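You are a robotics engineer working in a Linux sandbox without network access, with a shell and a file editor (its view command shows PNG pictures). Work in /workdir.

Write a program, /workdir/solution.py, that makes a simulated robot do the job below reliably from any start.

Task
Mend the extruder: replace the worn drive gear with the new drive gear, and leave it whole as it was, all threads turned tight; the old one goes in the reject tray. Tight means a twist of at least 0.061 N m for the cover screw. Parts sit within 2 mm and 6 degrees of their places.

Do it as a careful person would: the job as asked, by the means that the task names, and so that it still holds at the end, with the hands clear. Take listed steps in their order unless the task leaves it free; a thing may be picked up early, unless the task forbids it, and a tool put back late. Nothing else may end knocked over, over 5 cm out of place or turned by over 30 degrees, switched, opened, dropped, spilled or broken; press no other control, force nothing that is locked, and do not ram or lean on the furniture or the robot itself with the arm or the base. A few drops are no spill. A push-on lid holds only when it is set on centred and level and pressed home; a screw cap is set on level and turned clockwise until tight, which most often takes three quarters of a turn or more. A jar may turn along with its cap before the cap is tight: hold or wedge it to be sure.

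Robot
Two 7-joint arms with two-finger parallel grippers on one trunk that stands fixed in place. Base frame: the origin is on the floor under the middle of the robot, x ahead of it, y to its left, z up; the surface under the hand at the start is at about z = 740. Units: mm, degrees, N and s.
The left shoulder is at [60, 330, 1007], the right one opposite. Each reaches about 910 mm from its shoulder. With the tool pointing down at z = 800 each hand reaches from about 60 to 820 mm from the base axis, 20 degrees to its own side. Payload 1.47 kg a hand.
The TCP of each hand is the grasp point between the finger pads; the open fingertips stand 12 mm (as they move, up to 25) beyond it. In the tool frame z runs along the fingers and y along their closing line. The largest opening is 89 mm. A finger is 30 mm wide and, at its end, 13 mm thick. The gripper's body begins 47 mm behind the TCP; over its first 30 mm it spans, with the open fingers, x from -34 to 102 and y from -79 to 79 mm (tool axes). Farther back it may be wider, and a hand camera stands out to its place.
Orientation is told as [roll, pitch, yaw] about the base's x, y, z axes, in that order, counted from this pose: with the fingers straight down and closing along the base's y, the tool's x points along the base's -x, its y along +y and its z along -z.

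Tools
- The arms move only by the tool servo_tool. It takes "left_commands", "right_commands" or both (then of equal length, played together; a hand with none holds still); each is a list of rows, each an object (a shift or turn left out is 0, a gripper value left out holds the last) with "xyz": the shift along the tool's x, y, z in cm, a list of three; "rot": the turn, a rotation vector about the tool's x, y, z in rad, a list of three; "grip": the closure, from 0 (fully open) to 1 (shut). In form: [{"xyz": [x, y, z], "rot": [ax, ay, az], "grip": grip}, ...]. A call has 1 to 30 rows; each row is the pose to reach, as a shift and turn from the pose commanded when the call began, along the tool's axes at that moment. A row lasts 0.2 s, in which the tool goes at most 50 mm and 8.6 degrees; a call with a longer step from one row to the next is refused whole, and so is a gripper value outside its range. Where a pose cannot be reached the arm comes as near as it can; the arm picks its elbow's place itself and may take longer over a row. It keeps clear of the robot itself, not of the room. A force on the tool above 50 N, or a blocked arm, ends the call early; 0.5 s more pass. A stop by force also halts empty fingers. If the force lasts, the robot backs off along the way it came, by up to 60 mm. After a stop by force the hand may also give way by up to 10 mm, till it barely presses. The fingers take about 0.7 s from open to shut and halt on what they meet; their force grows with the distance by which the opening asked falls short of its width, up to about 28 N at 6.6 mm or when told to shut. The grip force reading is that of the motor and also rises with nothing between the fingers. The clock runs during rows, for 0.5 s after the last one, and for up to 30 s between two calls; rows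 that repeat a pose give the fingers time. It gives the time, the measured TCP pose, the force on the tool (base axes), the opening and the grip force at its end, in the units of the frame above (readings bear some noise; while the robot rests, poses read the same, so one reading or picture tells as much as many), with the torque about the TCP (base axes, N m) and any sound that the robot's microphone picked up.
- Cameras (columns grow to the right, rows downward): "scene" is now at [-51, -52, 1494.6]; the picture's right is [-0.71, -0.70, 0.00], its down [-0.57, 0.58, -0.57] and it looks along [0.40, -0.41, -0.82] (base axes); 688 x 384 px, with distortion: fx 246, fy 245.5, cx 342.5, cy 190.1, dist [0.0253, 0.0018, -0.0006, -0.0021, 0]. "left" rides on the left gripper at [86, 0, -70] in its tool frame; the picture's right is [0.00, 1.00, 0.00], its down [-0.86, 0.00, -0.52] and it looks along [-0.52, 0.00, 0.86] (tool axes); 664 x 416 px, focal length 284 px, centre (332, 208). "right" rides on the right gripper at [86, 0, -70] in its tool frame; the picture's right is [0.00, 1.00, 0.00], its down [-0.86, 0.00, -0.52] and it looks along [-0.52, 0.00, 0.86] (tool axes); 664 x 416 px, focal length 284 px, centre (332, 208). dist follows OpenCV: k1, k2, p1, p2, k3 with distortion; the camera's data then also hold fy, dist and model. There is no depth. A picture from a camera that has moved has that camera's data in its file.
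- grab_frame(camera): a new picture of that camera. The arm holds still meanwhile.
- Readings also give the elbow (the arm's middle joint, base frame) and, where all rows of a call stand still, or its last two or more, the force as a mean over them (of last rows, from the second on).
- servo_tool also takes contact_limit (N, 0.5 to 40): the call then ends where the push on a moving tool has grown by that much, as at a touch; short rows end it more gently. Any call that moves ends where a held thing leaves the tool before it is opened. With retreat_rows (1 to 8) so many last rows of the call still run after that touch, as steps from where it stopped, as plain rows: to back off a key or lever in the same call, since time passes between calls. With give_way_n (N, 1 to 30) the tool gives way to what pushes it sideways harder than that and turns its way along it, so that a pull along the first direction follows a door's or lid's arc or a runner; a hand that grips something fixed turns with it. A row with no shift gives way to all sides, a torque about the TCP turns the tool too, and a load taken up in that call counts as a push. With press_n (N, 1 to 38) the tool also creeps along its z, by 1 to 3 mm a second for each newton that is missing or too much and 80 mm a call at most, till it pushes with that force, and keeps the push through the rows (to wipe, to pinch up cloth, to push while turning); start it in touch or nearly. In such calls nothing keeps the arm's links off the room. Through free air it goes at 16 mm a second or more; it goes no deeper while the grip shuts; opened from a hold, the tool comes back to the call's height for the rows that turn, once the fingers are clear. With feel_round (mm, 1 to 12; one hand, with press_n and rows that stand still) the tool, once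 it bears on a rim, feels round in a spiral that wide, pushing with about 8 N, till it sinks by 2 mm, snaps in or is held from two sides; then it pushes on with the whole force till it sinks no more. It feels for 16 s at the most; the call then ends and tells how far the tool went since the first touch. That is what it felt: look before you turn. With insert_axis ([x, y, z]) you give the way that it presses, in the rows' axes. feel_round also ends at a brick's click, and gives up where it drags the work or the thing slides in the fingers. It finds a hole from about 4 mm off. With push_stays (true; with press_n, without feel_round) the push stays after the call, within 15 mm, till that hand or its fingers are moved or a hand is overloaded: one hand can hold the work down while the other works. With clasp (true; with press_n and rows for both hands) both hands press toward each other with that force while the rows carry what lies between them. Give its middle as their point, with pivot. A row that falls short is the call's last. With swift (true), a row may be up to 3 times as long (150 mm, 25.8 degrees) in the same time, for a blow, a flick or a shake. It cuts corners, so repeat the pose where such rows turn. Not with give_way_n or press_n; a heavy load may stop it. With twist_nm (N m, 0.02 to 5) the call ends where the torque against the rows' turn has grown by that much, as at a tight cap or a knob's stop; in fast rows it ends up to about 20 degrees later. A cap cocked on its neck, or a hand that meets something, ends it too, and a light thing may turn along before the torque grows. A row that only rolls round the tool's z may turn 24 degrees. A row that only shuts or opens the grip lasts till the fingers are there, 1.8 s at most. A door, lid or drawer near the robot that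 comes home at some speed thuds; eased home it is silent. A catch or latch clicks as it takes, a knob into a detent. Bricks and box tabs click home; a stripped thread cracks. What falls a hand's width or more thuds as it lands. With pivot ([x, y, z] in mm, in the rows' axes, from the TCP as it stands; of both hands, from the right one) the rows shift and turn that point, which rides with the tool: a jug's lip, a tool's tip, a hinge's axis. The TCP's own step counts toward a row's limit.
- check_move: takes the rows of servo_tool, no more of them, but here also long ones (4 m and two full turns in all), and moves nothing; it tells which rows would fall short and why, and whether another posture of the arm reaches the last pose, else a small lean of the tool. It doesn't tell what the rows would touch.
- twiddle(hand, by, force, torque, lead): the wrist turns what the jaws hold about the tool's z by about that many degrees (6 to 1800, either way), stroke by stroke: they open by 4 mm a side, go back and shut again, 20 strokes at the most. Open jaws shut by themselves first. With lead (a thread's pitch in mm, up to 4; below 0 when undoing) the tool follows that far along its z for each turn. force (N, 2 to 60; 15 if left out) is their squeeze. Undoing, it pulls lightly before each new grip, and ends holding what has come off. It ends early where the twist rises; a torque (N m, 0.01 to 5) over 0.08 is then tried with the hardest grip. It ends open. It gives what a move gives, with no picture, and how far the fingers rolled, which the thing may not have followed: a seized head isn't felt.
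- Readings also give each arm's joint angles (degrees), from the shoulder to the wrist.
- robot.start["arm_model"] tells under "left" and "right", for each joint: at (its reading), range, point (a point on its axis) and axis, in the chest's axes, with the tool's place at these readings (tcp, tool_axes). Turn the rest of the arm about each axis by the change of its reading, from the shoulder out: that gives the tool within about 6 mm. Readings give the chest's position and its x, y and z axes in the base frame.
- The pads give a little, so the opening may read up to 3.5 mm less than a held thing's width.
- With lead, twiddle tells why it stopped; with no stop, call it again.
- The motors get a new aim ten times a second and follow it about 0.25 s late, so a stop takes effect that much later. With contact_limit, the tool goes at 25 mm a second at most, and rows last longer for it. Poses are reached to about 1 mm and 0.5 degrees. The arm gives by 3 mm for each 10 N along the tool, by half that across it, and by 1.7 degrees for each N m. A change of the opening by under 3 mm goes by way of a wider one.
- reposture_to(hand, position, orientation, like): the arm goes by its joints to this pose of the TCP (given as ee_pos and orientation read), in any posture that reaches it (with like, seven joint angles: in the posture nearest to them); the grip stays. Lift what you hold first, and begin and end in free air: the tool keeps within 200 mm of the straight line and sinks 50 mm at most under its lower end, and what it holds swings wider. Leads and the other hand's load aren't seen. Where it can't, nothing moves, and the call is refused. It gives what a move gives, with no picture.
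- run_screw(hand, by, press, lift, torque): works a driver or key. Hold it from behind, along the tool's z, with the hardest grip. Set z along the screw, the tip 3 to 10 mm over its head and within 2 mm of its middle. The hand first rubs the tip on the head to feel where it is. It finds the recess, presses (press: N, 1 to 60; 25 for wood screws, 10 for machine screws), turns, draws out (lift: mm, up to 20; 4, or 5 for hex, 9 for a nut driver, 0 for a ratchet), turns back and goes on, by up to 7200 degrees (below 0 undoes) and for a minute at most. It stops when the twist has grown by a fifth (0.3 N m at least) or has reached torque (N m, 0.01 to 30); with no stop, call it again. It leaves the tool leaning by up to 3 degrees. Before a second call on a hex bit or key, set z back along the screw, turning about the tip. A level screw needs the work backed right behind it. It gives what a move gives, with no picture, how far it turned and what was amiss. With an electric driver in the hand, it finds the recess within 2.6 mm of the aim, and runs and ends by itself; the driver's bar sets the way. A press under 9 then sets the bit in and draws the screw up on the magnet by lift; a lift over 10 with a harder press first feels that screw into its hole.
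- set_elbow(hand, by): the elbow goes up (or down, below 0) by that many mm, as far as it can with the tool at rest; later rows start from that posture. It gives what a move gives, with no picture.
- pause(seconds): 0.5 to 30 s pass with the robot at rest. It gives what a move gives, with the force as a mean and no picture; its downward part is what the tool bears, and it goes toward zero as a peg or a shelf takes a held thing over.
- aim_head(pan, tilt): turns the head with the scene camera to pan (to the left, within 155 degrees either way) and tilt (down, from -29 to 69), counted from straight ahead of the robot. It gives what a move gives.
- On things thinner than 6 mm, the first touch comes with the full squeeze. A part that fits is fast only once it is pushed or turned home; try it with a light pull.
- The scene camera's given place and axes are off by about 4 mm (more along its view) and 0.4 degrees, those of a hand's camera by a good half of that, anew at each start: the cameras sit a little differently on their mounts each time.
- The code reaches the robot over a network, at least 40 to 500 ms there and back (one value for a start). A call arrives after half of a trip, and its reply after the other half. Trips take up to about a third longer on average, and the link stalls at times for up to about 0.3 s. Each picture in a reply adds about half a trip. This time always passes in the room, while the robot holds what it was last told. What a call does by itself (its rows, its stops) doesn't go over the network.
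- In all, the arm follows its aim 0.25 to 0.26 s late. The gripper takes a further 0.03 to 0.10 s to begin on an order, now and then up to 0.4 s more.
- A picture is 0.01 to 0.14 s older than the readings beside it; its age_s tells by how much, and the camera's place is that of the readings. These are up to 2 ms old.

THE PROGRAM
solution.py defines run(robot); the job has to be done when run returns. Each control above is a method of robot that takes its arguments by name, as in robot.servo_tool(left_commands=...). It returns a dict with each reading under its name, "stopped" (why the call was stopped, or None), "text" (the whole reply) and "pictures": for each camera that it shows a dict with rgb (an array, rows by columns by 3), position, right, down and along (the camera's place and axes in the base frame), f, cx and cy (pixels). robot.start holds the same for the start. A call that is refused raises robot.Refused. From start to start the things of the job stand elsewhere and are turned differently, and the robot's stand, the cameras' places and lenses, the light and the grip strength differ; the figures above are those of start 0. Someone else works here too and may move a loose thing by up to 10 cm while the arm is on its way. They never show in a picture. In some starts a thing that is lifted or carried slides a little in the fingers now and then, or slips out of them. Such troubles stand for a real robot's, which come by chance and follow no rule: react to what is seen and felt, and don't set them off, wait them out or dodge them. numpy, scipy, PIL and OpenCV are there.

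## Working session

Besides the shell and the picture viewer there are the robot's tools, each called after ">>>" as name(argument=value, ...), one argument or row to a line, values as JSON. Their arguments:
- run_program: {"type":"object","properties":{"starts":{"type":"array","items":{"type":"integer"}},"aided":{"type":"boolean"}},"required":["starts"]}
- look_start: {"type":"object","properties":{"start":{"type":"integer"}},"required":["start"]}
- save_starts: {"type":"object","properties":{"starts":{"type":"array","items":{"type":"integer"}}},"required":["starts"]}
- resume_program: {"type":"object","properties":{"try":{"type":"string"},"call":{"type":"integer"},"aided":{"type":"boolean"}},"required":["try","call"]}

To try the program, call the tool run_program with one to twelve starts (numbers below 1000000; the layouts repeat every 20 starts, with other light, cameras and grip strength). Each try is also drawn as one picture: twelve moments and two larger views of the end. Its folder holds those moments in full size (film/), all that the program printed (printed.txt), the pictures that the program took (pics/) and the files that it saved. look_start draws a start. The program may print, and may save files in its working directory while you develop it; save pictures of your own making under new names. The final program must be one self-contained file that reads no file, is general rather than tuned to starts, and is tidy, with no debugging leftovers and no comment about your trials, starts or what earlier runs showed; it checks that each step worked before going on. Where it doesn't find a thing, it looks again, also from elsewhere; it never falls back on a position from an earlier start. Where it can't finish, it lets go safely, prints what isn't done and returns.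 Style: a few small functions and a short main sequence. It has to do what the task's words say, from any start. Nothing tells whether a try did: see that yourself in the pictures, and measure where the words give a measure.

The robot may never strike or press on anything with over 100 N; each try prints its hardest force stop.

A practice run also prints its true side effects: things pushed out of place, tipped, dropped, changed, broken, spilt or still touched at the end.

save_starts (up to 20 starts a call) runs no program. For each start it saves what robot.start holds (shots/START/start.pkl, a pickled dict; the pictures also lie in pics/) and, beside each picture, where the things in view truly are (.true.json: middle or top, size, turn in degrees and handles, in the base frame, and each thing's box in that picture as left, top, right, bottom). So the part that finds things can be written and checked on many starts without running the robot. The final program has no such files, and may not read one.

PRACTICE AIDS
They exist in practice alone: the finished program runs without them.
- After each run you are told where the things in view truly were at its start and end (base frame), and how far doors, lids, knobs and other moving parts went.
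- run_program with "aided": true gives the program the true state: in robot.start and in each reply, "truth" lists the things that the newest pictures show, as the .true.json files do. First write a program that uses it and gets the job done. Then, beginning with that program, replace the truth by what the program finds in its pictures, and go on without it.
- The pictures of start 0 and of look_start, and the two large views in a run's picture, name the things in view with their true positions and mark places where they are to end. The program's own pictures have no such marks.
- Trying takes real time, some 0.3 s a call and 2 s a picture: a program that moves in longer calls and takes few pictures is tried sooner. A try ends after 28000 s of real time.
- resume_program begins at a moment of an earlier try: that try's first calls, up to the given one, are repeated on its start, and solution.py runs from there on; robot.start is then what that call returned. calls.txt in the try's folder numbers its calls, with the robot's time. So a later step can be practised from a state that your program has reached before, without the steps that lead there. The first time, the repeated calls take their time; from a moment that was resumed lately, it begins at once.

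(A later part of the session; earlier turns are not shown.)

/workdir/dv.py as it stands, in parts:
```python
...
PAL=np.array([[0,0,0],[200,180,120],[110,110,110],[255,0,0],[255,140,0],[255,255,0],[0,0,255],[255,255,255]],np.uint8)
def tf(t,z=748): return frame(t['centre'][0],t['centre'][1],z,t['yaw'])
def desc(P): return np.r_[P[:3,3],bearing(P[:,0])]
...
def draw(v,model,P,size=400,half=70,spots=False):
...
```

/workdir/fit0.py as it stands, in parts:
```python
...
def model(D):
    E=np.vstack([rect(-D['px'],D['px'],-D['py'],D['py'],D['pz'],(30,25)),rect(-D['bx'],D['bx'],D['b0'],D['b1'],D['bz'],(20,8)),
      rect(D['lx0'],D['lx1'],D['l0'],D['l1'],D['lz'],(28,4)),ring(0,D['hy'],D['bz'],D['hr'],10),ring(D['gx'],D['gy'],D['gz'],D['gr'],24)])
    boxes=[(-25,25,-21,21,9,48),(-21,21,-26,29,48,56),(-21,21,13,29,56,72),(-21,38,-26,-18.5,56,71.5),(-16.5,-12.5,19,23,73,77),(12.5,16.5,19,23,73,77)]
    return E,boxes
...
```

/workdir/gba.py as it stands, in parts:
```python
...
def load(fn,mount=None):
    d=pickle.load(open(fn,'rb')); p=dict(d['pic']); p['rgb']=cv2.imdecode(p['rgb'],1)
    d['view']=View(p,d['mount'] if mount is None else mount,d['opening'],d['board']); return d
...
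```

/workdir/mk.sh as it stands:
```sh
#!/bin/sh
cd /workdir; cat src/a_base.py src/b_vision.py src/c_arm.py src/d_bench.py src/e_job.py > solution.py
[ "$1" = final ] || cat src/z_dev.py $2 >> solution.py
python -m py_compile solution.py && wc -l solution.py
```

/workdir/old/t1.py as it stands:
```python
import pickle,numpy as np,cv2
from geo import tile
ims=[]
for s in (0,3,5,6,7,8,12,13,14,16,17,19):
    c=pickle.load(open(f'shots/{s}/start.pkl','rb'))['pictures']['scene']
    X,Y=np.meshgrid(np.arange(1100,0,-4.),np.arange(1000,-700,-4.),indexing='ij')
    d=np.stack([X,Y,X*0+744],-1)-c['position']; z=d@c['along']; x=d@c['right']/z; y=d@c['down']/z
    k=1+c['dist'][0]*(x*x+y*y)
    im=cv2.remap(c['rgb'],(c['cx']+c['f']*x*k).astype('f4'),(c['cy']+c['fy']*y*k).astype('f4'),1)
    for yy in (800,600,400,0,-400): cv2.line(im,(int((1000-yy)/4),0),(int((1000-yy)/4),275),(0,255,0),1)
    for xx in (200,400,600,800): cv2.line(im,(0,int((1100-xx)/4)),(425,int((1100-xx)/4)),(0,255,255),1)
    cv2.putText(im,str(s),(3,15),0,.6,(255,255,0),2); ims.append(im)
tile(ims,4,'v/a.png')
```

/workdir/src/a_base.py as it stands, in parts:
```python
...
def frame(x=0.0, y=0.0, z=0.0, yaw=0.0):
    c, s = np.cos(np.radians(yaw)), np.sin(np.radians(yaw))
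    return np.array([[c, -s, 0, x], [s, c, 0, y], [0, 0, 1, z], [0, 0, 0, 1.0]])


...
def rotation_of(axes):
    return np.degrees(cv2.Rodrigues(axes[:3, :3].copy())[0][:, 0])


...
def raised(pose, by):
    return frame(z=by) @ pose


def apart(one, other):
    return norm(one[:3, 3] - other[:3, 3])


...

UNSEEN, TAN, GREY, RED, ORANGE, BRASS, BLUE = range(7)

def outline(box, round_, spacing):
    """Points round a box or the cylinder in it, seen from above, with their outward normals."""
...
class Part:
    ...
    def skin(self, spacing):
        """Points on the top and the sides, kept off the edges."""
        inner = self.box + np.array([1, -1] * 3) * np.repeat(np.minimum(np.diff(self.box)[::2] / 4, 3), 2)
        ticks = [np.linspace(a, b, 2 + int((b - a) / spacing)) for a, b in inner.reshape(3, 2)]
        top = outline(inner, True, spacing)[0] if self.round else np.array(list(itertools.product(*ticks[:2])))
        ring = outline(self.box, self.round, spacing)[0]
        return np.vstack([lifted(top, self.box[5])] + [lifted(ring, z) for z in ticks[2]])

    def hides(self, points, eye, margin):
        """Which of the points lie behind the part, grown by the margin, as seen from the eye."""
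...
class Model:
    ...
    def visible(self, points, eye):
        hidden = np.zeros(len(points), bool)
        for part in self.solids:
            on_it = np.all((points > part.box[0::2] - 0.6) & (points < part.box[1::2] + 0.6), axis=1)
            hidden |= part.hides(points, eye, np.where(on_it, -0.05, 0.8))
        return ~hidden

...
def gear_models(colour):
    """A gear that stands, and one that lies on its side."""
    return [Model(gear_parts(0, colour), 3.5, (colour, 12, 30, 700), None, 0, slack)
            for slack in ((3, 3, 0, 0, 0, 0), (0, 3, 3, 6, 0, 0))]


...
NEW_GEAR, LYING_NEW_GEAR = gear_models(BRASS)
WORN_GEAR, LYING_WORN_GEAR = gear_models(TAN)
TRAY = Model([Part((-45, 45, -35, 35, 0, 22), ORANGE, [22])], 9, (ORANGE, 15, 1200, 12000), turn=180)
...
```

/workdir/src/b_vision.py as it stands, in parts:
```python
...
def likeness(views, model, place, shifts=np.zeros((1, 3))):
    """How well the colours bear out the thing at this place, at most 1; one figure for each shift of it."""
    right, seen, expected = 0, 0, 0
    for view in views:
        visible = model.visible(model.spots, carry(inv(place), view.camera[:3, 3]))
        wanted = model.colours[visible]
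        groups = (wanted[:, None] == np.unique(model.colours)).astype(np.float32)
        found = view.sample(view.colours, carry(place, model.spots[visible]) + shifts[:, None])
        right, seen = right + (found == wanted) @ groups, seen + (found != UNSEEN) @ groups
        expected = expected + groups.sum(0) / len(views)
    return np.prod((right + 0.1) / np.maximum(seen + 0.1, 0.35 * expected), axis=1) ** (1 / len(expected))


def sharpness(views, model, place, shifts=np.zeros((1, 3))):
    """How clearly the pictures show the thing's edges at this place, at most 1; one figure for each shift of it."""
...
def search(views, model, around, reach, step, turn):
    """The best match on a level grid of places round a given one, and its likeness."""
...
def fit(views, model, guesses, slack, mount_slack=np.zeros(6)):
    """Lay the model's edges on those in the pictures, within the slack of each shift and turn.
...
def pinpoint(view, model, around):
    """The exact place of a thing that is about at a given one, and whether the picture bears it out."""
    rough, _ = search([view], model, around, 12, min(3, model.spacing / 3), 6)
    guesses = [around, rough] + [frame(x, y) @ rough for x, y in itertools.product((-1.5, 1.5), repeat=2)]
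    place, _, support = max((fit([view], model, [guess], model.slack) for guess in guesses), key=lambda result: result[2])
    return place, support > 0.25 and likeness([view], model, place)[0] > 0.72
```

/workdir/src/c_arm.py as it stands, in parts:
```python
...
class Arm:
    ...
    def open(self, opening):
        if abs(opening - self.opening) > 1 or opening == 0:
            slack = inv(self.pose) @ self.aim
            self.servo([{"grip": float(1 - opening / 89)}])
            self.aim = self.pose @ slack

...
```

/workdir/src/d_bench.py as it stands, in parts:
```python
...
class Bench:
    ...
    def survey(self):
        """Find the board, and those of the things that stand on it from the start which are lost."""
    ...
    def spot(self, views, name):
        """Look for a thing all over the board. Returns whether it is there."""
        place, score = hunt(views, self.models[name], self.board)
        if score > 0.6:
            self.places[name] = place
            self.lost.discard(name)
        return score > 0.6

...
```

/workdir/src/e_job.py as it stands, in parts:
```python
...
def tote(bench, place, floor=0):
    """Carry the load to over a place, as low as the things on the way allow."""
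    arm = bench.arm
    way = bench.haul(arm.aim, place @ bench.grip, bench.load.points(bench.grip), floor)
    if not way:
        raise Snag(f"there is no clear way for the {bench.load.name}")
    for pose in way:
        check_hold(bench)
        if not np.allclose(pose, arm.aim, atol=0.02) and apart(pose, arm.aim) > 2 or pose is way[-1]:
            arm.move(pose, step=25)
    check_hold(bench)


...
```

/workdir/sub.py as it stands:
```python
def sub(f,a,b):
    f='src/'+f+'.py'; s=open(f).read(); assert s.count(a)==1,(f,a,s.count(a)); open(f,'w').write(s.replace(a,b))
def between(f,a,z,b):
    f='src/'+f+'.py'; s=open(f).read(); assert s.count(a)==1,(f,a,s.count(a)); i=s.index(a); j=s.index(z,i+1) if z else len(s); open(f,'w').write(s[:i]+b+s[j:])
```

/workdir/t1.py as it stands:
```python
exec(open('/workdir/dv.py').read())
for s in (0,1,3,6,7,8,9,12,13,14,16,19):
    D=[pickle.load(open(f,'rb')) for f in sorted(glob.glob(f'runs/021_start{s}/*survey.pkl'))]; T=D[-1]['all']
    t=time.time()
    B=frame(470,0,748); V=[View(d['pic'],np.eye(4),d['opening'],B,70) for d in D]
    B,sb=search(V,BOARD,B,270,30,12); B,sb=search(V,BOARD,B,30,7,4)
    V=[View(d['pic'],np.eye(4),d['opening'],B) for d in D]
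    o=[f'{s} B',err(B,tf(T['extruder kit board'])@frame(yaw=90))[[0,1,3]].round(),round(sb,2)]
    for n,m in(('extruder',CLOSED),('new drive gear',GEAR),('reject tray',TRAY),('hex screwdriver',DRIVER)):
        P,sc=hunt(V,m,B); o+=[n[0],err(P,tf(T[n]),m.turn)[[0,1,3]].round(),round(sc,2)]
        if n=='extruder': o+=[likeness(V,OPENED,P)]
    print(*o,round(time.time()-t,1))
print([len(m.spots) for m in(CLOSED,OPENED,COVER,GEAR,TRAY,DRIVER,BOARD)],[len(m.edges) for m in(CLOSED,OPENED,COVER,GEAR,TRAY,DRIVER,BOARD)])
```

```bash
cd /workdir && cat > u1.py <<'EOF'
exec(open('gba.py').read().split("if __name__")[0])
ims=[]
for f in ['028_start18/096','028_start13/099','028_start14/092']:
    fn=glob.glob(f'runs/{f}_*.pkl')[0]; d=load(fn); v=d['view']; t=d['truth']['worn drive gear']
    P=d['places']['worn gear']; Q,seen=pinpoint(v,WORN_GEAR,P)
    print(fn,desc(P),desc(Q),t['centre'],seen,likeness([v],WORN_GEAR,Q),fit([v],WORN_GEAR,[Q],WORN_GEAR.slack)[2],sharpness([v],WORN_GEAR,Q))
    a=draw(v,WORN_GEAR,Q,half=50); v.image=PAL[v.colours].astype(np.float32); b=draw(v,WORN_GEAR,Q,half=50,spots=True)
    ims.append(np.vstack([a,b]))
cv2.imwrite('o.png',np.hstack(ims)[...,::-1])
EOF
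python u1.py; ls runs/028_start16/*.pkl | tr '\n' ' ' | sed 's#runs/028_start16/##g'
```

```text
runs/028_start18/096_track.pkl [ 537.76 -142.96  752.02 -124.17] [ 537.57 -142.9   752.02 -124.17] [538.0, -143.0, 759.0] False [0.01] 1.0 [0.82]
runs/028_start13/099_track.pkl [568.09 -67.88 751.77 -21.42] [567.76 -69.64 751.77 -21.42] [568.0, -69.0, 759.0] False [0.25] 0.9137931034482759 [0.78]
runs/028_start14/092_track.pkl [ 269.06 -126.78  752.63 -117.99] [ 270.56 -126.65  752.63 -117.99] [270.0, -126.0, 759.0] False [0.31] 0.9310344827586207 [0.75]
003_lookouts.pkl 005_lookouts.pkl 009_calibrate.pkl 013_calibrate.pkl 017_calibrate.pkl 021_calibrate.pkl 025_track.pkl 029_track.pkl 043_track.pkl 047_track.pkl 062_track.pkl 066_track.pkl 070_track.pkl 081_look_past.pkl 088_track.pkl 092_track.pkl 096_track.pkl 103_look_past.pkl 106_look_past.pkl 121_track.pkl 125_track.pkl 132_look_past.pkl 135_look_past.pkl 148_track.pkl 152_track.pkl 
```

View /workdir/o.png

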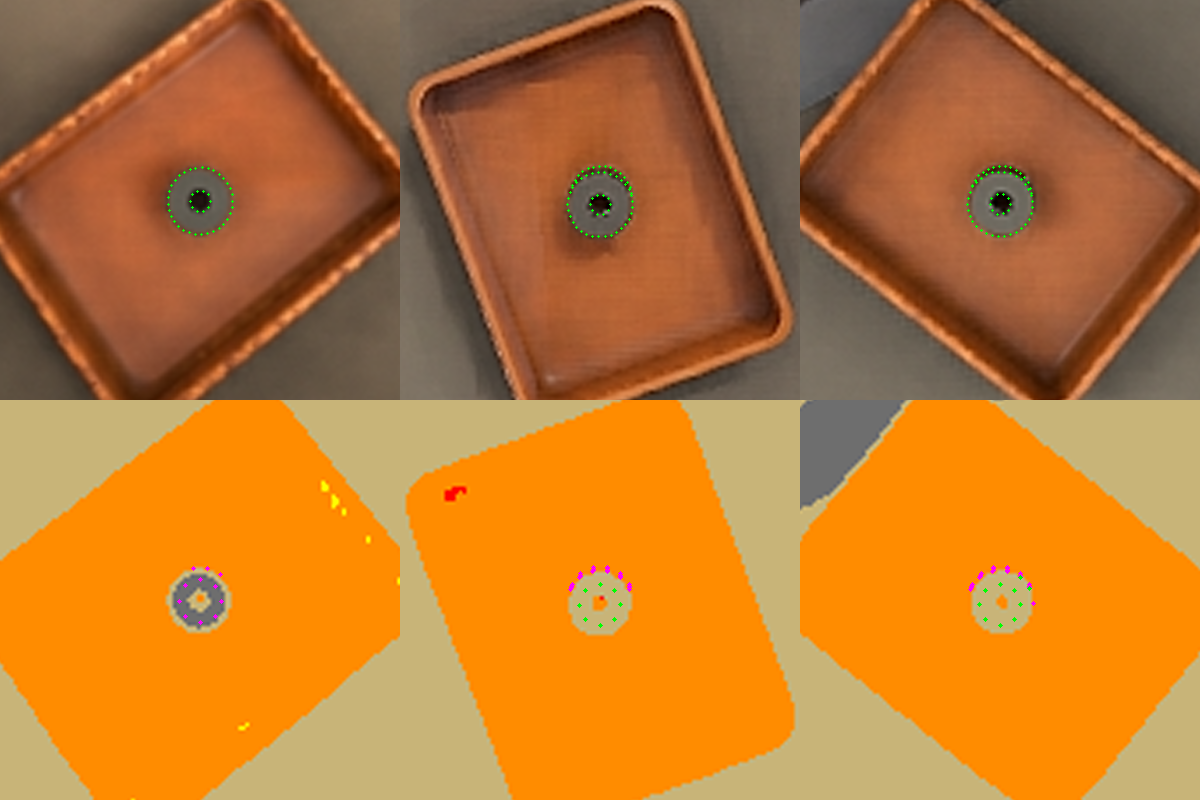

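```bash
cd /workdir && cat > u2.py <<'EOF'
exec(open('gba.py').read().split("if __name__")[0])
def pp(view, model, around):
    rough, _ = search([view], model, around, 12, min(3, model.spacing / 3), 6)
    guesses = [around, rough] + [frame(x, y) @ rough for x, y in itertools.product((-1.5, 1.5), repeat=2)]
    place, _, support = max((fit([view], model, [guess], model.slack) for guess in guesses), key=lambda result: result[2])
    return place, support, likeness([view], model, place)[0], sharpness([view],model,place)[0]
R={k:[] for k in('new','emptytray','bare','ext','cover','tray')}
rng=np.random.default_rng(0)
for fn in sorted(glob.glob('runs/02[68]_*/*.pkl')):
    d=pickle.load(open(fn,'rb')); T=d['truth']; side=d['pose']
    if d['pose'][2,3]>930 or fn.endswith('calibrate.pkl'): continue
    near=lambda n,r:n in T and norm(np.array(T[n]['centre'][:2])-side[:2,3])<r
    lev=d['board'][2,3]
    if near('new drive gear',25) and T['new drive gear']['centre'][2]<757 and not d.get('load') and d['opening']>20:
        v=load(fn)['view']; P=tf(T['new drive gear'],lev); r=pp(v,NEW_GEAR,frame(2,-2)@P); R['new'].append([apart(r[0],P),*r[1:]])
        r=pp(v,WORN_GEAR,frame(*rng.uniform(25,40,2))@P); R['bare'].append([0,*r[1:]])
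    if fn.endswith('look_past.pkl') and near('reject tray',25):
        v=load(fn)['view']; P=tf(T['reject tray'],lev)
        r=pp(v,WORN_GEAR,raised(P,4)); R['emptytray'].append([0,*r[1:]])
for k,v in R.items():
    if v: print(k,len(v),np.percentile(v,[0,10,50,90,100],axis=0).T.round(2).tolist())
EOF
python u2.py
```

```text
new 23 [[0.16, 0.35, 1.02, 1.24, 1.51], [0.78, 0.82, 0.93, 1.0, 1.0], [0.88, 0.91, 1.0, 1.0, 1.0], [0.67, 0.7, 0.78, 0.83, 0.85]]
emptytray 13 [[0.0, 0.0, 0.0, 0.0, 0.0], [0.37, 0.4, 0.51, 0.58, 0.61], [0.2, 0.3, 0.75, 0.84, 0.93], [0.26, 0.39, 0.49, 0.58, 0.61]]
bare 23 [[0.0, 0.0, 0.0, 0.0, 0.0], [0.0, 0.0, 0.0, 0.16, 0.37], [0.01, 0.72, 1.0, 1.0, 1.0], [0.0, 0.12, 0.17, 0.23, 0.3]]
```

```bash
cd /workdir && cat > ed.py <<'EOF'
from sub import *
sub('a_base','UNSEEN, TAN, GREY, RED, ORANGE, BRASS, BLUE = range(7)','UNSEEN, TAN, GREY, RED, ORANGE, BRASS, BLUE, DULL = range(8)\nPASSES_FOR = np.eye(8, dtype=bool)\nPASSES_FOR[[TAN, GREY], DULL] = True')
sub('a_base','''        """Points on the top and the sides, kept off the edges."""''','''        """Points on the top and the sides, kept off the edges; on a cylinder they lie a little inside."""''')
sub('a_base','''        top = outline(inner, True, spacing)[0] if self.round else np.array(list(itertools.product(*ticks[:2])))
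        ring = outline(self.box, self.round, spacing)[0]
''','''        ring = outline(inner if self.round else self.box, self.round, spacing)[0]
        top = ring if self.round else np.array(list(itertools.product(*ticks[:2])))
''')
sub('a_base','''            on_it = np.all((points > part.box[0::2] - 0.6) & (points < part.box[1::2] + 0.6), axis=1)
            hidden |= part.hides(points, eye, np.where(on_it, -0.05, 0.8))
''','''            depth = np.minimum(points - part.box[0::2], part.box[1::2] - points).min(1)
            hidden |= part.hides(points, eye, np.where(depth > -0.6, -0.05, 0.8)) & ((depth < 1) | (not part.round))
''')
sub('a_base','gear_models(TAN)','gear_models(DULL)')
sub('b_vision','right + (found == wanted) @ groups','right + PASSES_FOR[found, wanted] @ groups')
sub('b_vision','return place, support > 0.25 and','return place, support > (0.25 if model.turn else 0.65) and')
sub('e_job','''        if not np.allclose(pose, arm.aim, atol=0.02) and apart(pose, arm.aim) > 2 or pose is way[-1]:
''','''        if apart(pose, arm.aim) > 2 or norm(rotation_of(inv(pose) @ arm.aim)) > 1:
''')
EOF
python ed.py && ./mk.sh dev && python u1.py && python u2.py && python - <<'EOF'
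s=open('t1.py').read().replace("'new drive gear',GEAR","'new drive gear',NEW_GEAR").replace("print([len","#").replace("*survey.pkl","*survey.pkl")
open('t1.py','w').write(s)
EOF
python t1.py
```

```text
1376 solution.py
runs/028_start18/096_track.pkl [ 537.76 -142.96  752.02 -124.17] [ 537.57 -142.9   752.02 -124.17] [538.0, -143.0, 759.0] True [1.] 1.0 [0.82]
runs/028_start13/099_track.pkl [568.09 -67.88 751.77 -21.42] [567.77 -69.7  751.77 -21.42] [568.0, -69.0, 759.0] True [1.] 0.9137931034482759 [0.77]
runs/028_start14/092_track.pkl [ 269.06 -126.78  752.63 -117.99] [ 270.54 -126.65  752.63 -117.99] [270.0, -126.0, 759.0] True [1.] 0.9310344827586207 [0.75]
new 23 [[0.15, 0.35, 1.02, 1.32, 1.51], [0.76, 0.82, 0.95, 1.0, 1.0], [1.0, 1.0, 1.0, 1.0, 1.0], [0.69, 0.71, 0.78, 0.83, 0.85]]
emptytray 13 [[0.0, 0.0, 0.0, 0.0, 0.0], [0.35, 0.36, 0.52, 0.63, 0.69], [0.64, 0.66, 0.75, 0.98, 1.0], [0.22, 0.29, 0.5, 0.6, 0.61]]
bare 23 [[0.0, 0.0, 0.0, 0.0, 0.0], [0.0, 0.0, 0.0, 0.17, 0.41], [0.01, 1.0, 1.0, 1.0, 1.0], [0.0, 0.12, 0.17, 0.24, 0.31]]
0 B [-1. -3. -0.] 0.94 e [-3. -1. -1.] 0.91 [0.68] n [ 0. -2.  0.] 0.81 r [-1. -3. -7.] 0.92 h [-2. -4.  0.] 0.95 5.4
1 B [1. 5. 0.] 0.91 e [-4.  5.  1.] 0.77 [0.54] n [-1.  0.  0.] 0.99 r [-0. -0. -3.] 0.92 h [-2. -2.  0.] 0.81 3.3
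3 B [13. -2.  0.] 0.88 e [ 0.  0. -1.] 0.87 [0.61] n [2. 5. 0.] 0.86 r [ 1.  1. -1.] 0.96 h [-1.  2.  0.] 0.91 3.9
6 B [2. 2. 1.] 0.93 e [ 2.  2. -2.] 0.83 [0.6] n [1. 2. 0.] 1.0 r [ 1.  2. -1.] 0.97 h [1. 2. 0.] 0.9 2.9
7 B [ 4. 12. -0.] 0.93 e [ 2.  0. -2.] 0.85 [0.61] n [ 4. -1.  0.] 1.0 r [1. 2. 0.] 0.96 h [ 2. -1.  0.] 0.95 3.8
8 B [3. 3. 0.] 0.91 e [3. 1. 1.] 0.9 [0.65] n [1. 0. 0.] 0.98 r [-1.  3. -1.] 0.93 h [4. 3. 0.] 0.89 2.9
9 B [ 0. -1.  0.] 0.94 e [ 1.  1. -0.] 0.83 [0.64] n [ 1. -1.  0.] 1.0 r [ 1. -1. -1.] 0.97 h [-0.  0.  0.] 0.95 3.8
12 B [ 4.  4. -0.] 0.93 e [2. 3. 1.] 0.85 [0.62] n [2. 3. 0.] 1.0 r [4. 3. 0.] 0.98 h [3. 1. 0.] 0.93 3.0
13 B [6. 2. 1.] 0.92 e [ 4.  4. -2.] 0.89 [0.63] n [2. 1. 0.] 1.0 r [1. 2. 1.] 0.91 h [1. 2. 0.] 0.88 3.1
14 B [ 2. -3.  0.] 0.92 e [-1. -3. -1.] 0.71 [0.53] n [3. 1. 0.] 0.99 r [-2.  4. -2.] 0.95 h [-1. -0.  0.] 0.93 4.5
16 B [-4. -1.  1.] 0.92 e [3. 1. 2.] 0.84 [0.61] n [-1.  2.  0.] 1.0 r [-2.  2.  1.] 0.96 h [-0. -7.  0.] 0.59 3.0
19 B [1. 3. 1.] 0.92 e [ 2.  5. -2.] 0.93 [0.66] n [2. 1. 0.] 1.0 r [-0.  4. -2.] 0.95 h [-0.  0.  0.] 0.91 3.6
```

```bash
cd /workdir && sed -i 's/if score > 0.6:/if score > 0.5:/; s/return score > 0.6/return score > 0.5/' src/d_bench.py && ./mk.sh dev
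```

```text
1376 solution.py
```

>>> run_program(
  starts=[13,14,18,19,3,21,22,24,25,27,28,30],
  aided=true,
)

```text
start 13: the simulator could not run this start; take another

start 14: the program ran to its end; ended at 626 s after 175 calls; force stops 0; side effects: none; picture: runs/029_start14/film.png
truly, at the start (base frame, mm): extruder middle [428.0, -61.0, 786.0], turned -78.0 degrees; extruder cover middle [430.0, -61.0, 824.0], turned -78.0 degrees; new drive gear middle [326.0, 115.0, 755.0], turned 67.0 degrees; cover screw middle [449.0, -57.0, 823.0], turned -78.0 degrees; reject top [269.0, -127.0, 752.0], turned 24.0 degrees; hex screwdriver middle [329.0, -299.0, 809.0], turned -89.0 degrees; extruder kit board middle [385.0, -108.0, 770.0], turned -89.0 degrees; reject tray middle [269.0, -127.0, 759.0], turned 24.0 degrees; extruder leaflet middle [733.0, -169.0, 873.0], turned -84.0 degrees
truly, at the end (base frame, mm): extruder middle [431.0, -62.0, 786.0], turned -80.0 degrees; extruder cover middle [432.0, -61.0, 824.0], turned -80.0 degrees; new drive gear middle [431.0, -62.0, 812.0], turned 146.0 degrees; cover screw middle [452.0, -58.0, 823.0], turned 75.0 degrees; worn drive gear middle [268.0, -126.0, 759.0], turned -118.0 degrees; reject top [269.0, -127.0, 752.0], turned 24.0 degrees; extruder kit board middle [385.0, -108.0, 770.0], turned -89.0 degrees; reject tray middle [269.0, -127.0, 759.0], turned 24.0 degrees; hex screwdriver middle [329.0, -299.0, 809.0], turned -89.0 degrees; extruder leaflet middle [733.0, -169.0, 873.0], turned -84.0 degrees

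start 18: the program ran to its end; ended at 687 s after 206 calls; force stops 0; side effects: none; picture: runs/029_start18/film.png
truly, at the start (base frame, mm): extruder middle [435.0, 62.0, 786.0], turned -84.0 degrees; extruder cover middle [437.0, 62.0, 824.0], turned -84.0 degrees; new drive gear middle [414.0, 166.0, 755.0], turned -91.0 degrees; cover screw middle [456.0, 64.0, 823.0], turned -84.0 degrees; reject top [539.0, -144.0, 752.0], turned -87.0 degrees; hex screwdriver middle [398.0, -141.0, 809.0], turned -87.0 degrees; reject tray middle [539.0, -144.0, 759.0], turned -87.0 degrees; extruder kit board middle [448.0, 52.0, 770.0], turned -87.0 degrees; extruder leaflet middle [758.0, 138.0, 873.0], turned -94.0 degrees
truly, at the end (base frame, mm): extruder middle [436.0, 61.0, 786.0], turned -84.0 degrees; extruder cover middle [438.0, 61.0, 824.0], turned -84.0 degrees; cover screw middle [457.0, 64.0, 823.0], turned -66.0 degrees; worn drive gear middle [538.0, -144.0, 759.0], turned -84.0 degrees; reject top [539.0, -144.0, 752.0], turned -87.0 degrees; extruder kit board middle [448.0, 52.0, 770.0], turned -87.0 degrees; hex screwdriver middle [398.0, -141.0, 809.0], turned -87.0 degrees; reject tray middle [539.0, -144.0, 759.0], turned -87.0 degrees; extruder leaflet middle [758.0, 138.0, 873.0], turned -94.0 degrees

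start 19: the program ran to its end; ended at 683 s after 191 calls; force stops 0; side effects: none; picture: runs/029_start19/film.png
truly, at the start (base frame, mm): extruder middle [508.0, 144.0, 786.0], turned -129.0 degrees; extruder cover middle [509.0, 143.0, 824.0], turned -129.0 degrees; new drive gear middle [344.0, 225.0, 755.0], turned -176.0 degrees; cover screw middle [524.0, 130.0, 823.0], turned -129.0 degrees; reject top [346.0, 93.0, 752.0], turned 141.0 degrees; hex screwdriver middle [378.0, -124.0, 809.0], turned -92.0 degrees; extruder kit board middle [446.0, 64.0, 770.0], turned -92.0 degrees; reject tray middle [346.0, 93.0, 759.0], turned 141.0 degrees; extruder leaflet middle [769.0, 125.0, 873.0], turned -101.0 degrees
truly, at the end (base frame, mm): extruder middle [508.0, 143.0, 786.0], turned -129.0 degrees; extruder cover middle [510.0, 141.0, 824.0], turned -129.0 degrees; cover screw middle [525.0, 130.0, 823.0], turned -1.0 degrees; worn drive gear middle [345.0, 94.0, 759.0], turned -129.0 degrees; reject top [346.0, 93.0, 752.0], turned 141.0 degrees; extruder kit board middle [446.0, 64.0, 770.0], turned -92.0 degrees; reject tray middle [346.0, 93.0, 759.0], turned 141.0 degrees; extruder leaflet middle [769.0, 125.0, 873.0], turned -101.0 degrees; hex screwdriver middle [378.0, -124.0, 809.0], turned -92.0 degrees

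start 3: the program ran to its end; ended at 791 s after 227 calls; force stops 0; side effects: none; picture: runs/029_start3/film.png
truly, at the start (base frame, mm): extruder middle [468.0, -54.0, 786.0], turned -106.0 degrees; extruder cover middle [469.0, -55.0, 824.0], turned -106.0 degrees; new drive gear middle [340.0, -147.0, 755.0], turned 67.0 degrees; cover screw middle [488.0, -60.0, 823.0], turned -106.0 degrees; reject top [507.0, -295.0, 752.0], turned -90.0 degrees; hex screwdriver middle [367.0, -285.0, 809.0], turned -90.0 degrees; reject tray middle [507.0, -295.0, 759.0], turned -90.0 degrees; extruder kit board middle [427.0, -95.0, 770.0], turned -90.0 degrees; extruder leaflet middle [737.0, -25.0, 873.0], turned -97.0 degrees
truly, at the end (base frame, mm): extruder middle [469.0, -54.0, 786.0], turned -106.0 degrees; extruder cover middle [471.0, -54.0, 824.0], turned -106.0 degrees; new drive gear middle [469.0, -54.0, 812.0], turned 135.0 degrees; cover screw middle [489.0, -60.0, 823.0], turned 31.0 degrees; worn drive gear middle [507.0, -295.0, 759.0], turned -146.0 degrees; reject top [507.0, -295.0, 752.0], turned -90.0 degrees; extruder kit board middle [427.0, -95.0, 770.0], turned -90.0 degrees; extruder leaflet middle [737.0, -25.0, 873.0], turned -97.0 degrees; hex screwdriver middle [367.0, -285.0, 809.0], turned -90.0 degrees; reject tray middle [507.0, -295.0, 759.0], turned -90.0 degrees
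snags 2

start 21: the simulator could not run this start; take another

start 22: the program ran to its end; ended at 652 s after 195 calls; force stops 0; side effects: none; picture: runs/029_start22/film.png
truly, at the start (base frame, mm): extruder middle [437.0, 26.0, 786.0], turned -64.0 degrees; extruder cover middle [439.0, 26.0, 824.0], turned -64.0 degrees; new drive gear middle [253.0, 117.0, 755.0], turned 148.0 degrees; cover screw middle [456.0, 35.0, 823.0], turned -64.0 degrees; reject top [465.0, -171.0, 752.0], turned -91.0 degrees; hex screwdriver middle [325.0, -159.0, 809.0], turned -91.0 degrees; reject tray middle [465.0, -171.0, 759.0], turned -91.0 degrees; extruder kit board middle [387.0, 30.0, 770.0], turned -91.0 degrees; extruder leaflet middle [679.0, 24.0, 873.0], turned -90.0 degrees
truly, at the end (base frame, mm): extruder middle [438.0, 26.0, 786.0], turned -64.0 degrees; extruder cover middle [439.0, 27.0, 824.0], turned -64.0 degrees; cover screw middle [457.0, 36.0, 823.0], turned -24.0 degrees; worn drive gear middle [467.0, -172.0, 759.0], turned -65.0 degrees; reject top [465.0, -171.0, 752.0], turned -91.0 degrees; extruder kit board middle [387.0, 30.0, 770.0], turned -91.0 degrees; extruder leaflet middle [679.0, 24.0, 873.0], turned -90.0 degrees; hex screwdriver middle [325.0, -159.0, 809.0], turned -91.0 degrees; reject tray middle [465.0, -171.0, 759.0], turned -91.0 degrees

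start 24: the program ran to its end; ended at 630 s after 185 calls; force stops 0; side effects: none; picture: runs/029_start24/film.png
truly, at the start (base frame, mm): extruder middle [462.0, 119.0, 786.0], turned -133.0 degrees; extruder cover middle [463.0, 118.0, 824.0], turned -133.0 degrees; new drive gear middle [337.0, 152.0, 755.0], turned -93.0 degrees; cover screw middle [477.0, 104.0, 823.0], turned -133.0 degrees; reject top [473.0, -112.0, 752.0], turned -93.0 degrees; hex screwdriver middle [333.0, -96.0, 809.0], turned -93.0 degrees; reject tray middle [473.0, -112.0, 759.0], turned -93.0 degrees; extruder leaflet middle [730.0, 111.0, 873.0], turned -88.0 degrees; extruder kit board middle [402.0, 91.0, 770.0], turned -93.0 degrees
truly, at the end (base frame, mm): extruder middle [463.0, 116.0, 786.0], turned -135.0 degrees; extruder cover middle [463.0, 115.0, 824.0], turned -135.0 degrees; cover screw middle [477.0, 101.0, 823.0], turned -13.0 degrees; worn drive gear middle [473.0, -111.0, 759.0], turned -134.0 degrees; reject top [473.0, -112.0, 752.0], turned -93.0 degrees; extruder kit board middle [402.0, 91.0, 770.0], turned -93.0 degrees; hex screwdriver middle [333.0, -96.0, 809.0], turned -93.0 degrees; extruder leaflet middle [730.0, 111.0, 873.0], turned -88.0 degrees; reject tray middle [473.0, -112.0, 759.0], turned -93.0 degrees

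start 25: the program ran to its end; ended at 622 s after 178 calls; force stops 0; side effects: none; picture: runs/029_start25/film.png
truly, at the start (base frame, mm): extruder middle [415.0, -64.0, 786.0], turned -77.0 degrees; extruder cover middle [417.0, -64.0, 824.0], turned -77.0 degrees; new drive gear middle [322.0, -78.0, 755.0], turned -111.0 degrees; cover screw middle [436.0, -59.0, 823.0], turned -77.0 degrees; reject top [522.0, -232.0, 752.0], turned -89.0 degrees; hex screwdriver middle [382.0, -224.0, 809.0], turned -89.0 degrees; reject tray middle [522.0, -232.0, 759.0], turned -89.0 degrees; extruder kit board middle [440.0, -33.0, 770.0], turned -89.0 degrees; extruder leaflet middle [759.0, -101.0, 873.0], turned -82.0 degrees
truly, at the end (base frame, mm): extruder middle [416.0, -64.0, 786.0], turned -78.0 degrees; extruder cover middle [418.0, -63.0, 824.0], turned -78.0 degrees; new drive gear middle [416.0, -64.0, 812.0], turned -71.0 degrees; cover screw middle [437.0, -59.0, 823.0], turned 74.0 degrees; worn drive gear middle [522.0, -232.0, 759.0], turned -118.0 degrees; reject top [522.0, -232.0, 752.0], turned -89.0 degrees; extruder kit board middle [440.0, -33.0, 770.0], turned -89.0 degrees; hex screwdriver middle [382.0, -224.0, 809.0], turned -89.0 degrees; reject tray middle [522.0, -232.0, 759.0], turned -89.0 degrees; extruder leaflet middle [759.0, -101.0, 873.0], turned -82.0 degrees

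start 27: the simulator could not run this start; take another

start 28: the program ran to its end; ended at 650 s after 191 calls; force stops 0; side effects: none; picture: runs/029_start28/film.png
truly, at the start (base frame, mm): extruder middle [601.0, 94.0, 786.0], turned -111.0 degrees; extruder cover middle [602.0, 93.0, 824.0], turned -111.0 degrees; new drive gear middle [385.0, 208.0, 755.0], turned -126.0 degrees; cover screw middle [621.0, 86.0, 823.0], turned -111.0 degrees; reject top [457.0, -20.0, 752.0], turned 155.0 degrees; hex screwdriver middle [482.0, -147.0, 809.0], turned -90.0 degrees; reject tray middle [457.0, -20.0, 759.0], turned 155.0 degrees; extruder kit board middle [543.0, 43.0, 770.0], turned -90.0 degrees
truly, at the end (base frame, mm): extruder middle [602.0, 94.0, 786.0], turned -111.0 degrees; extruder cover middle [603.0, 94.0, 824.0], turned -111.0 degrees; cover screw middle [621.0, 87.0, 823.0], turned -128.0 degrees; worn drive gear middle [456.0, -19.0, 759.0], turned -110.0 degrees; reject top [457.0, -20.0, 752.0], turned 155.0 degrees; extruder kit board middle [543.0, 43.0, 770.0], turned -90.0 degrees; reject tray middle [457.0, -20.0, 759.0], turned 155.0 degrees; extruder leaflet middle [879.0, -11.0, 873.0], turned -102.0 degrees; hex screwdriver middle [482.0, -147.0, 809.0], turned -90.0 degrees

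start 30: the program ran to its end; ended at 642 s after 203 calls; force stops 0; side effects: none; picture: runs/029_start30/film.png
truly, at the start (base frame, mm): extruder middle [490.0, 153.0, 786.0], turned -94.0 degrees; extruder cover middle [491.0, 153.0, 824.0], turned -94.0 degrees; new drive gear middle [503.0, 63.0, 755.0], turned 83.0 degrees; cover screw middle [511.0, 151.0, 823.0], turned -94.0 degrees; reject top [540.0, -89.0, 752.0], turned -90.0 degrees; hex screwdriver middle [400.0, -80.0, 809.0], turned -90.0 degrees; extruder kit board middle [458.0, 111.0, 770.0], turned -90.0 degrees; reject tray middle [540.0, -89.0, 759.0], turned -90.0 degrees; extruder leaflet middle [765.0, 23.0, 873.0], turned -84.0 degrees
truly, at the end (base frame, mm): extruder middle [491.0, 153.0, 786.0], turned -93.0 degrees; extruder cover middle [493.0, 154.0, 824.0], turned -93.0 degrees; cover screw middle [512.0, 152.0, 823.0], turned -130.0 degrees; worn drive gear middle [539.0, -90.0, 759.0], turned -14.0 degrees; reject top [540.0, -89.0, 752.0], turned -90.0 degrees; extruder kit board middle [458.0, 111.0, 770.0], turned -90.0 degrees; hex screwdriver middle [400.0, -80.0, 809.0], turned -90.0 degrees; reject tray middle [540.0, -89.0, 759.0], turned -90.0 degrees; extruder leaflet middle [765.0, 23.0, 873.0], turned -84.0 degrees
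```

```bash
cd /workdir; ls -d runs/029_*; for s in 13 21 27; do ls runs/029_start$s 2>/dev/null | tr '\n' ' '; tail -3 runs/029_start$s/log.txt 2>/dev/null | cut -c1-200; done; grep -B6 -A6 SNAG runs/029_start3/log.txt | sed 's/rolled None //; s/heard None //; s/   */ /g' | cut -c1-180; df -h /workdir | tail -1; free -m
```

```text
runs/029_start13
runs/029_start14
runs/029_start18
runs/029_start19
runs/029_start21
runs/029_start22
runs/029_start24
runs/029_start25
runs/029_start27
runs/029_start28
runs/029_start3
runs/029_start30
004_lookouts.pkl 007_lookouts.pkl 011_calibrate.pkl 015_calibrate.pkl 019_calibrate.pkl 023_calibrate.pkl 027_track.pkl 031_track.pkl 045_track.pkl 049_track.pkl 067_track.pkl 071_track.pkl 075_track.pkl 088_look_past.pkl 095_track.pkl 099_track.pkl 103_track.pkl 111_look_past.pkl 114_look_past.pkl 128_track.pkl 132_track.pkl 140_look_past.pkl 143_look_past.pkl 154_track.pkl 158_track.pkl log.txt pics printed.txt solution.py state_lift_cover.st state_mount_new_gear.st state_refit_cover.st state_scrap_worn_gear.st state_survey.st state_tighten_screw.st state_undo_screw.st 438s #168 screw_standing -> 4.60 (5.2)
498s #170    > twiddle {'by': 1800} left [540.6, 202.8, 857.5] F [-0.3, -0.1, -0.3] w 13.80 rolled 1100.0 heard None el 396 
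570s #171    > twiddle {'by': 1800} left [541.6, 202.1, 855.3] F [0.0, -0.5, 0.4] w 14.40 rolled 1032.0 heard None el 350 the twist at the wrist rose to the torque asked for
004_lookouts.pkl 007_lookouts.pkl 011_calibrate.pkl 015_calibrate.pkl 019_calibrate.pkl 023_calibrate.pkl 027_track.pkl 031_track.pkl 046_calibrate.pkl 050_calibrate.pkl 054_calibrate.pkl 058_calibrate.pkl 062_track.pkl 066_track.pkl 086_track.pkl 091_track.pkl 095_track.pkl 105_peer.pkl 109_peer.pkl 113_peer.pkl 117_track.pkl 121_track.pkl 134_look_past.pkl 141_track.pkl 145_track.pkl 149_track.pkl 159_look_past.pkl 162_look_past.pkl 175_track.pkl 179_track.pkl 189_look_past.pkl 192_look_past.pkl log.txt pics printed.txt solution.py state_lift_cover.st state_mount_new_gear.st state_refit_cover.st state_scrap_worn_gear.st state_survey.st state_undo_screw.st 497s #186 pick_up cover -> None [ 0.   7.  24.7 90.   0. ] -0.90 (7.7)
501s #189 look_past ->  cover [-0.2  7.8 24.5 89.9 -0.5] (15.4)
501s #189 track extruder -> 0.49 [ 449.6  125.6  747.7 -104.7    0.    -0. ] T[449.0, 125.0, 786.0]-105.0/0 (13.5)
003_lookouts.pkl 006_lookouts.pkl 010_calibrate.pkl 014_calibrate.pkl 018_calibrate.pkl 022_calibrate.pkl 026_track.pkl 030_track.pkl 045_track.pkl 049_track.pkl 064_track.pkl 068_track.pkl 072_track.pkl 084_look_past.pkl 091_track.pkl 096_calibrate.pkl 100_calibrate.pkl 104_calibrate.pkl 108_calibrate.pkl 112_track.pkl 116_track.pkl 126_look_past.pkl 131_look_past.pkl 143_track.pkl 147_track.pkl 157_track.pkl 161_track.pkl 170_look_past.pkl log.txt pics printed.txt solution.py state_lift_cover.st state_mount_new_gear.st state_refit_cover.st state_scrap_worn_gear.st state_survey.st state_undo_screw.st 461s #161 track cover -> 0.82 [468.2 -23.5 748.1 -93.6   0.   -0. ] T[469.0, -24.0, 752.0]-94.0/0 (7.1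)
466s #163 feel -> 0.00 [474.2 -23.9 773.6  -3.6   0. ] [472.9 -22.9 773.   -3.3  -0. ] (2.2)
470s #165 pick_up cover -> None [-0.   4.7 25.1 90.   0. ] 0.50 (12.7)
396s #115 ===== mount_new_gear
407s #118 swing -> None right [ 344.1 -144.5 908. 163.8 30. ] [ 1. -9. 17. 107. 19. 106. -145.] [ 8. -2. 13. 130. 18. 78. -151.] (6.2)
407s #119 track new gear -> 4.15 [ 339.4 -147.4 748. -106.2 0. -0. ] T[340.0, -147.0, 755.0]67.0/0 (1.8)
413s #123 track new gear -> 0.47 [ 339.8 -147.2 748. -106.2 0. -0. ] T[340.0, -147.0, 755.0]67.0/0 (1.6)
421s #127 feel -> 0.00 [ 342.7 -148.1 782.8 163.8 30. ] [ 342.7 -147.6 782.8 163.7 30. ] (1.5)
424s #129 pick_up new gear -> None [ -0. 3. 35.3 -90. 30. ] -0.20 (7.2)
424s #129 SNAG the new gear is not between the fingers
425s #130 > servo_tool {} right [343.8, -146.4, 806.2] F [0.4, 0.2, 0.6] w 0.00 el -306 stopped in row 1 (right hand): the held thing left the tool; the commanded pose is now the m
425s #130 SNAG the right arm was stopped: stopped in row 1 (right hand): the held thing left the tool; the commanded pose is now the measured one
429s #132 let_go -> None (2.0)
438s #135 swing -> None right [ 342.6 -147.5 908. 32.9 15. ] [ 33. -40. -0. 137. -0. 69. -0.] [ 31. -33. 2. 162. 2. 36. -1.] (4.8)
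438s #136 examine new gear -> ( [ 340.6 -144.7 748. 0. 0. -0. ] 0.75) T[340.0, -144.0, 755.0]55.0/0 (0.9)
446s #139 swing -> None right [ 298.9 -172.2 908. -36.5 30. ] [ 64. -41. -4. 137. -32. 89. 100.] [ 57. -34. -3. 161. -37. 60. 112.] (4.5)
456s #143 swing -> None right [ 298.9 -172.2 908. 103.5 15. ] [ 30. -41. -6. 134. 11. 84. -79.] [ 32. -37. -8. 161. 12. 53. -85.] (5.3)
456s #144 examine new gear -> ( [ 340.8 -145.1 748. 0. 0. -0. ] 0.74) T[340.0, -144.0, 755.0]55.0/0 (0.4)
/dev/vda        252G  2.7G   79G   4% /
               total        used        free      shared  buff/cache   available
Mem:            3987         348        3582          13         277        3639
Swap:              0           0           0
```

```bash
cd /workdir && grep -B4 -A12 -m1 SNAG runs/029_start21/log.txt | sed 's/rolled None //; s/heard None //; s/   */ /g' | cut -c1-180; grep -h "END real" runs/029_*/log.txt | tr '\n' ' '; ls -l --time-style=full-iso runs/029_start*/log.txt | awk '{print $7,$9}' | cut -c1-8,19-; grep -h "look_past" runs/029_start{14,18,19,3,22,24,25,28,30,13,21,27}/log.txt | awk '{$1="";$2="";$3="";$4="";print}' | tr -s ' ' | grep -v cover | head -40
```

```text
311s #71 pick_up cover -> None [-0. 5.3 24.4 90. 0. ] -0.80 (7.1)
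321s #77 > servo_tool {'contact_limit': 3} left [489.4, 278.6, 776.5] F [0.0, -0.2, 0.3] w 41.90 el 304 stopped in row 9 (left hand): touch; the commanded pose now lies on the row'
321s #77 feel -> 9.83 [489.1 279.7 766.5 -14. 0. ] [489.4 279.1 776.3 -13.8 -0. ] (2.4)
321s #77 lower -> 3.83 (3.6)
321s #77 SNAG the cover has met something on the board
328s #81 > servo_tool {'contact_limit': 3} left [464.9, 329.4, 772.5] F [0.7, -0.6, -0.3] w 41.90 el 320 stopped in row 10 (left hand): touch; the commanded pose now lies on the ro
328s #81 feel -> 6.20 [464.1 329.7 766.1 -13.8 0. ] [464.9 329.9 772.3 -13.9 -0. ] (3.7)
328s #81 lower -> 0.20 (4.9)
334s #86 track cover -> 1.65 [ 460.6 331.2 747.7 -103.6 0. -0. ] T[461.0, 330.0, 752.0]-104.0/0 (1.9)
334s #86 let_go -> None (14.5)
334s #86 ===== scrap_worn_gear
341s #88 swing -> None left [ 330. 320. 1085. -10. 0.] [ 2. -40. 0. 132. -0. 88. -8.] [ 3. -41. -1. 132. -0. 88. -7.] (5.5)
347s #90 swing -> None right [451. 125.5 907.7 165. 22. ] [ 20. 5. 23. 93. 17. 95. -122.] [ 27. 41. 23. 72. 4. 80. -120.] (4.5)
347s #91 track extruder -> 0.57 [ 449. 125.6 747.7 -104.9 0. -0. ] T[449.0, 125.0, 786.0]-105.0/0 (1.5)
351s #95 track extruder -> 0.70 [ 449.5 125.9 747.7 -105. 0. -0. ] T[449.0, 125.0, 786.0]-105.0/0 (1.5)
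355s #97 feel -> 0.00 [450.6 125.2 840.3 165.1 22. ] [451.1 125.2 841.2 165.3 22. ] (2.0)
358s #99 > servo_tool {} right [451.0, 124.8, 862.2] F [0.0, 0.1, -0.2] w 0.10 heard pop el -207 stopped in row 7 (right hand): the held thing left the tool; the commanded pose is 
626s #175 END real 1334.21 686s #206 END real 1383.41 683s #191 END real 1358.63 652s #195 END real 1330.13 630s #185 END real 1358.01 622s #178 END real 1299.27 650s #191 END real 1358.99 791s #227 END real 1618.00 642s #203 END real 1366.30 13:03:10 runs/029_start13/log.txt
13:13:33 runs/029_start14/log.txt
13:14:26 runs/029_start18/log.txt
13:13:33 runs/029_start19/log.txt
13:01:19 runs/029_start21/log.txt
13:13:33 runs/029_start22/log.txt
13:13:33 runs/029_start24/log.txt
13:13:32 runs/029_start25/log.txt
13:00:59 runs/029_start27/log.txt
13:13:34 runs/029_start28/log.txt
13:18:49 runs/029_start3/log.txt
13:14:08 runs/029_start30/log.txt
 worn gear [ -0.2 4. 32.7 -90. 30.7] (1.9)
 new gear [ -0.2 1.7 34.9 270. 29.5] (1.9)
 new gear [ -0.2 1.6 35.1 270. 28.8] (1.7)
 worn gear [ 0.1 -8.4 32. 90. 38.8] (1.8)
 new gear [ -0.1 3.3 36.2 270. 30.9] (1.9)
 new gear [ 0.2 3.3 36.4 -90. 32.1] (1.4)
 worn gear [ 0.1 4.7 33.9 270. 31.6] (1.6)
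 new gear [ 0.1 4.5 35.4 -90. 31.8] (1.9)
 new gear [ 0.3 3.4 35.3 -90. 29.9] (1.7)
 worn gear [-0.3 -8.3 31.9 90. 44.9] (1.6)
 new gear [ -0.1 3.7 34.6 270. 30.9] (1.7)
 new gear [ 0. 3.3 34.3 270. 29.6] (1.5)
 worn gear [ 0.2 2.3 36.9 -90. 23.8] (1.8)
 new gear [ 0.3 3.7 35. 270. 30.2] (1.4)
 new gear [ 0.1 3. 35.3 -90. 29.3] (1.7)
 worn gear [ 0. 2.1 36.6 -90. 23.2] (1.5)
 new gear [ 0.2 3.6 34.4 -90. 30.5] (2.0)
 new gear [ 0.3 3.4 34.7 -90. 29.6] (1.3)
 worn gear [ 0. 1.4 35.9 270. 25.1] (1.7)
 new gear [-0. -9.9 31.9 90. 45. ] (1.7)
 new gear [ 0.1 -9.8 31.6 90. 45.4] (1.3)
 worn gear [ 0.1 -8.9 32.8 90. 44.9] (1.5)
 new gear [ 0.1 -9.2 33.6 90. 44.5] (1.7)
 new gear [ 0.1 -9.4 33.5 90. 44.5] (1.7)
 worn gear [ 0.2 3. 33.5 -90. 29.7] (1.5)
 new gear [ -0.3 1.7 35.7 -90. 21.9] (1.5)
 new gear [ -0.2 1. 35.2 270. 21.3] (1.9)
 worn gear [ -0. 2.8 34.1 270. 29.9] (1.8)
 new gear [ -0.3 -10.4 32.5 90. 45. ] (1.4)
 new gear [ -0.4 -10.5 32.5 90. 45. ] (1.4)
 worn gear [ 0.2 2.5 35.1 -90. 29.5] (1.5)
 new gear [ -0.1 5.2 34.8 -90. 32.3] (1.6)
 new gear [ -0.1 4.8 34.6 270. 31.5] (1.4)
 worn gear [ -0.1 3.5 34.9 -90. 30.5] (1.9)
 new gear [ 0.1 -12.2 31.6 90. 45. ] (2.2)
 new gear [ -0. -13. 31.2 90. 45.2] (1.6)
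```

```bash
cd /workdir && ls runs/027_start19 | tr '\n' ' '; python - <<'EOF'
import pickle,glob
f=sorted(glob.glob('runs/027_start19/*.pkl'))[-1]
d=pickle.load(open(f,'rb')); print(d.keys())
for k in ('worn drive gear','new drive gear','extruder cover','cover screw'): print(d['truth'].get(k))
EOF
sed -n '/examine/,$p' runs/029_start21/log.txt | head -8 | tr -s ' ' | cut -c1-170
```

```text
calls.txt film film.png printed.txt solution.py 368s #105 examine worn gear -> ( [449.1 126.1 803.7 0. 0. -0. ] 0.78) T[449.0, 125.0, 813.0]-106.0/0 (13.2)
381s #108 swing -> None right [416.7 88.1 907.7 -20.5 30. ] [ 57. 4. 4. 98. -31. 75. 89.] [ 48. 16. 13. 111. -41. 56. 105.] (7.0)
388s #112 swing -> None right [416.7 88.1 907.7 91.5 15. ] [ 47. 4. -1. 96. 12. 70. -49.] [ 43. 12. 4. 116. 14. 42. -55.] (7.4)
388s #113 examine worn gear -> ( [449.5 126.5 803.7 0. 0. -0. ] 0.77) T[449.0, 125.0, 813.0]-106.0/0 (2.3)
397s #116 swing -> None right [452. 124.8 907.7 165.1 30. ] [ 43. 5. -4. 94. 24. 100. -126.] [ 35. 45. 7. 63. 20. 90. -127.] (6.2)
397s #117 track extruder -> 0.67 [ 449.4 125.6 747.7 -104.7 0. -0. ] T[449.0, 125.0, 786.0]-105.0/0 (2.2)
402s #121 track extruder -> 1.01 [ 449.7 126.2 747.7 -105.1 0. -0. ] T[449.0, 125.0, 786.0]-105.0/0 (1.5)
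408s #125 feel -> 0.00 [452.4 124.8 838.5 165.3 30. ] [452.5 123. 838.6 165.1 29.8] (1.3)Traceback (most recent call last):
  File "<stdin>", line 2, in <module>
IndexError: list index out of range
```

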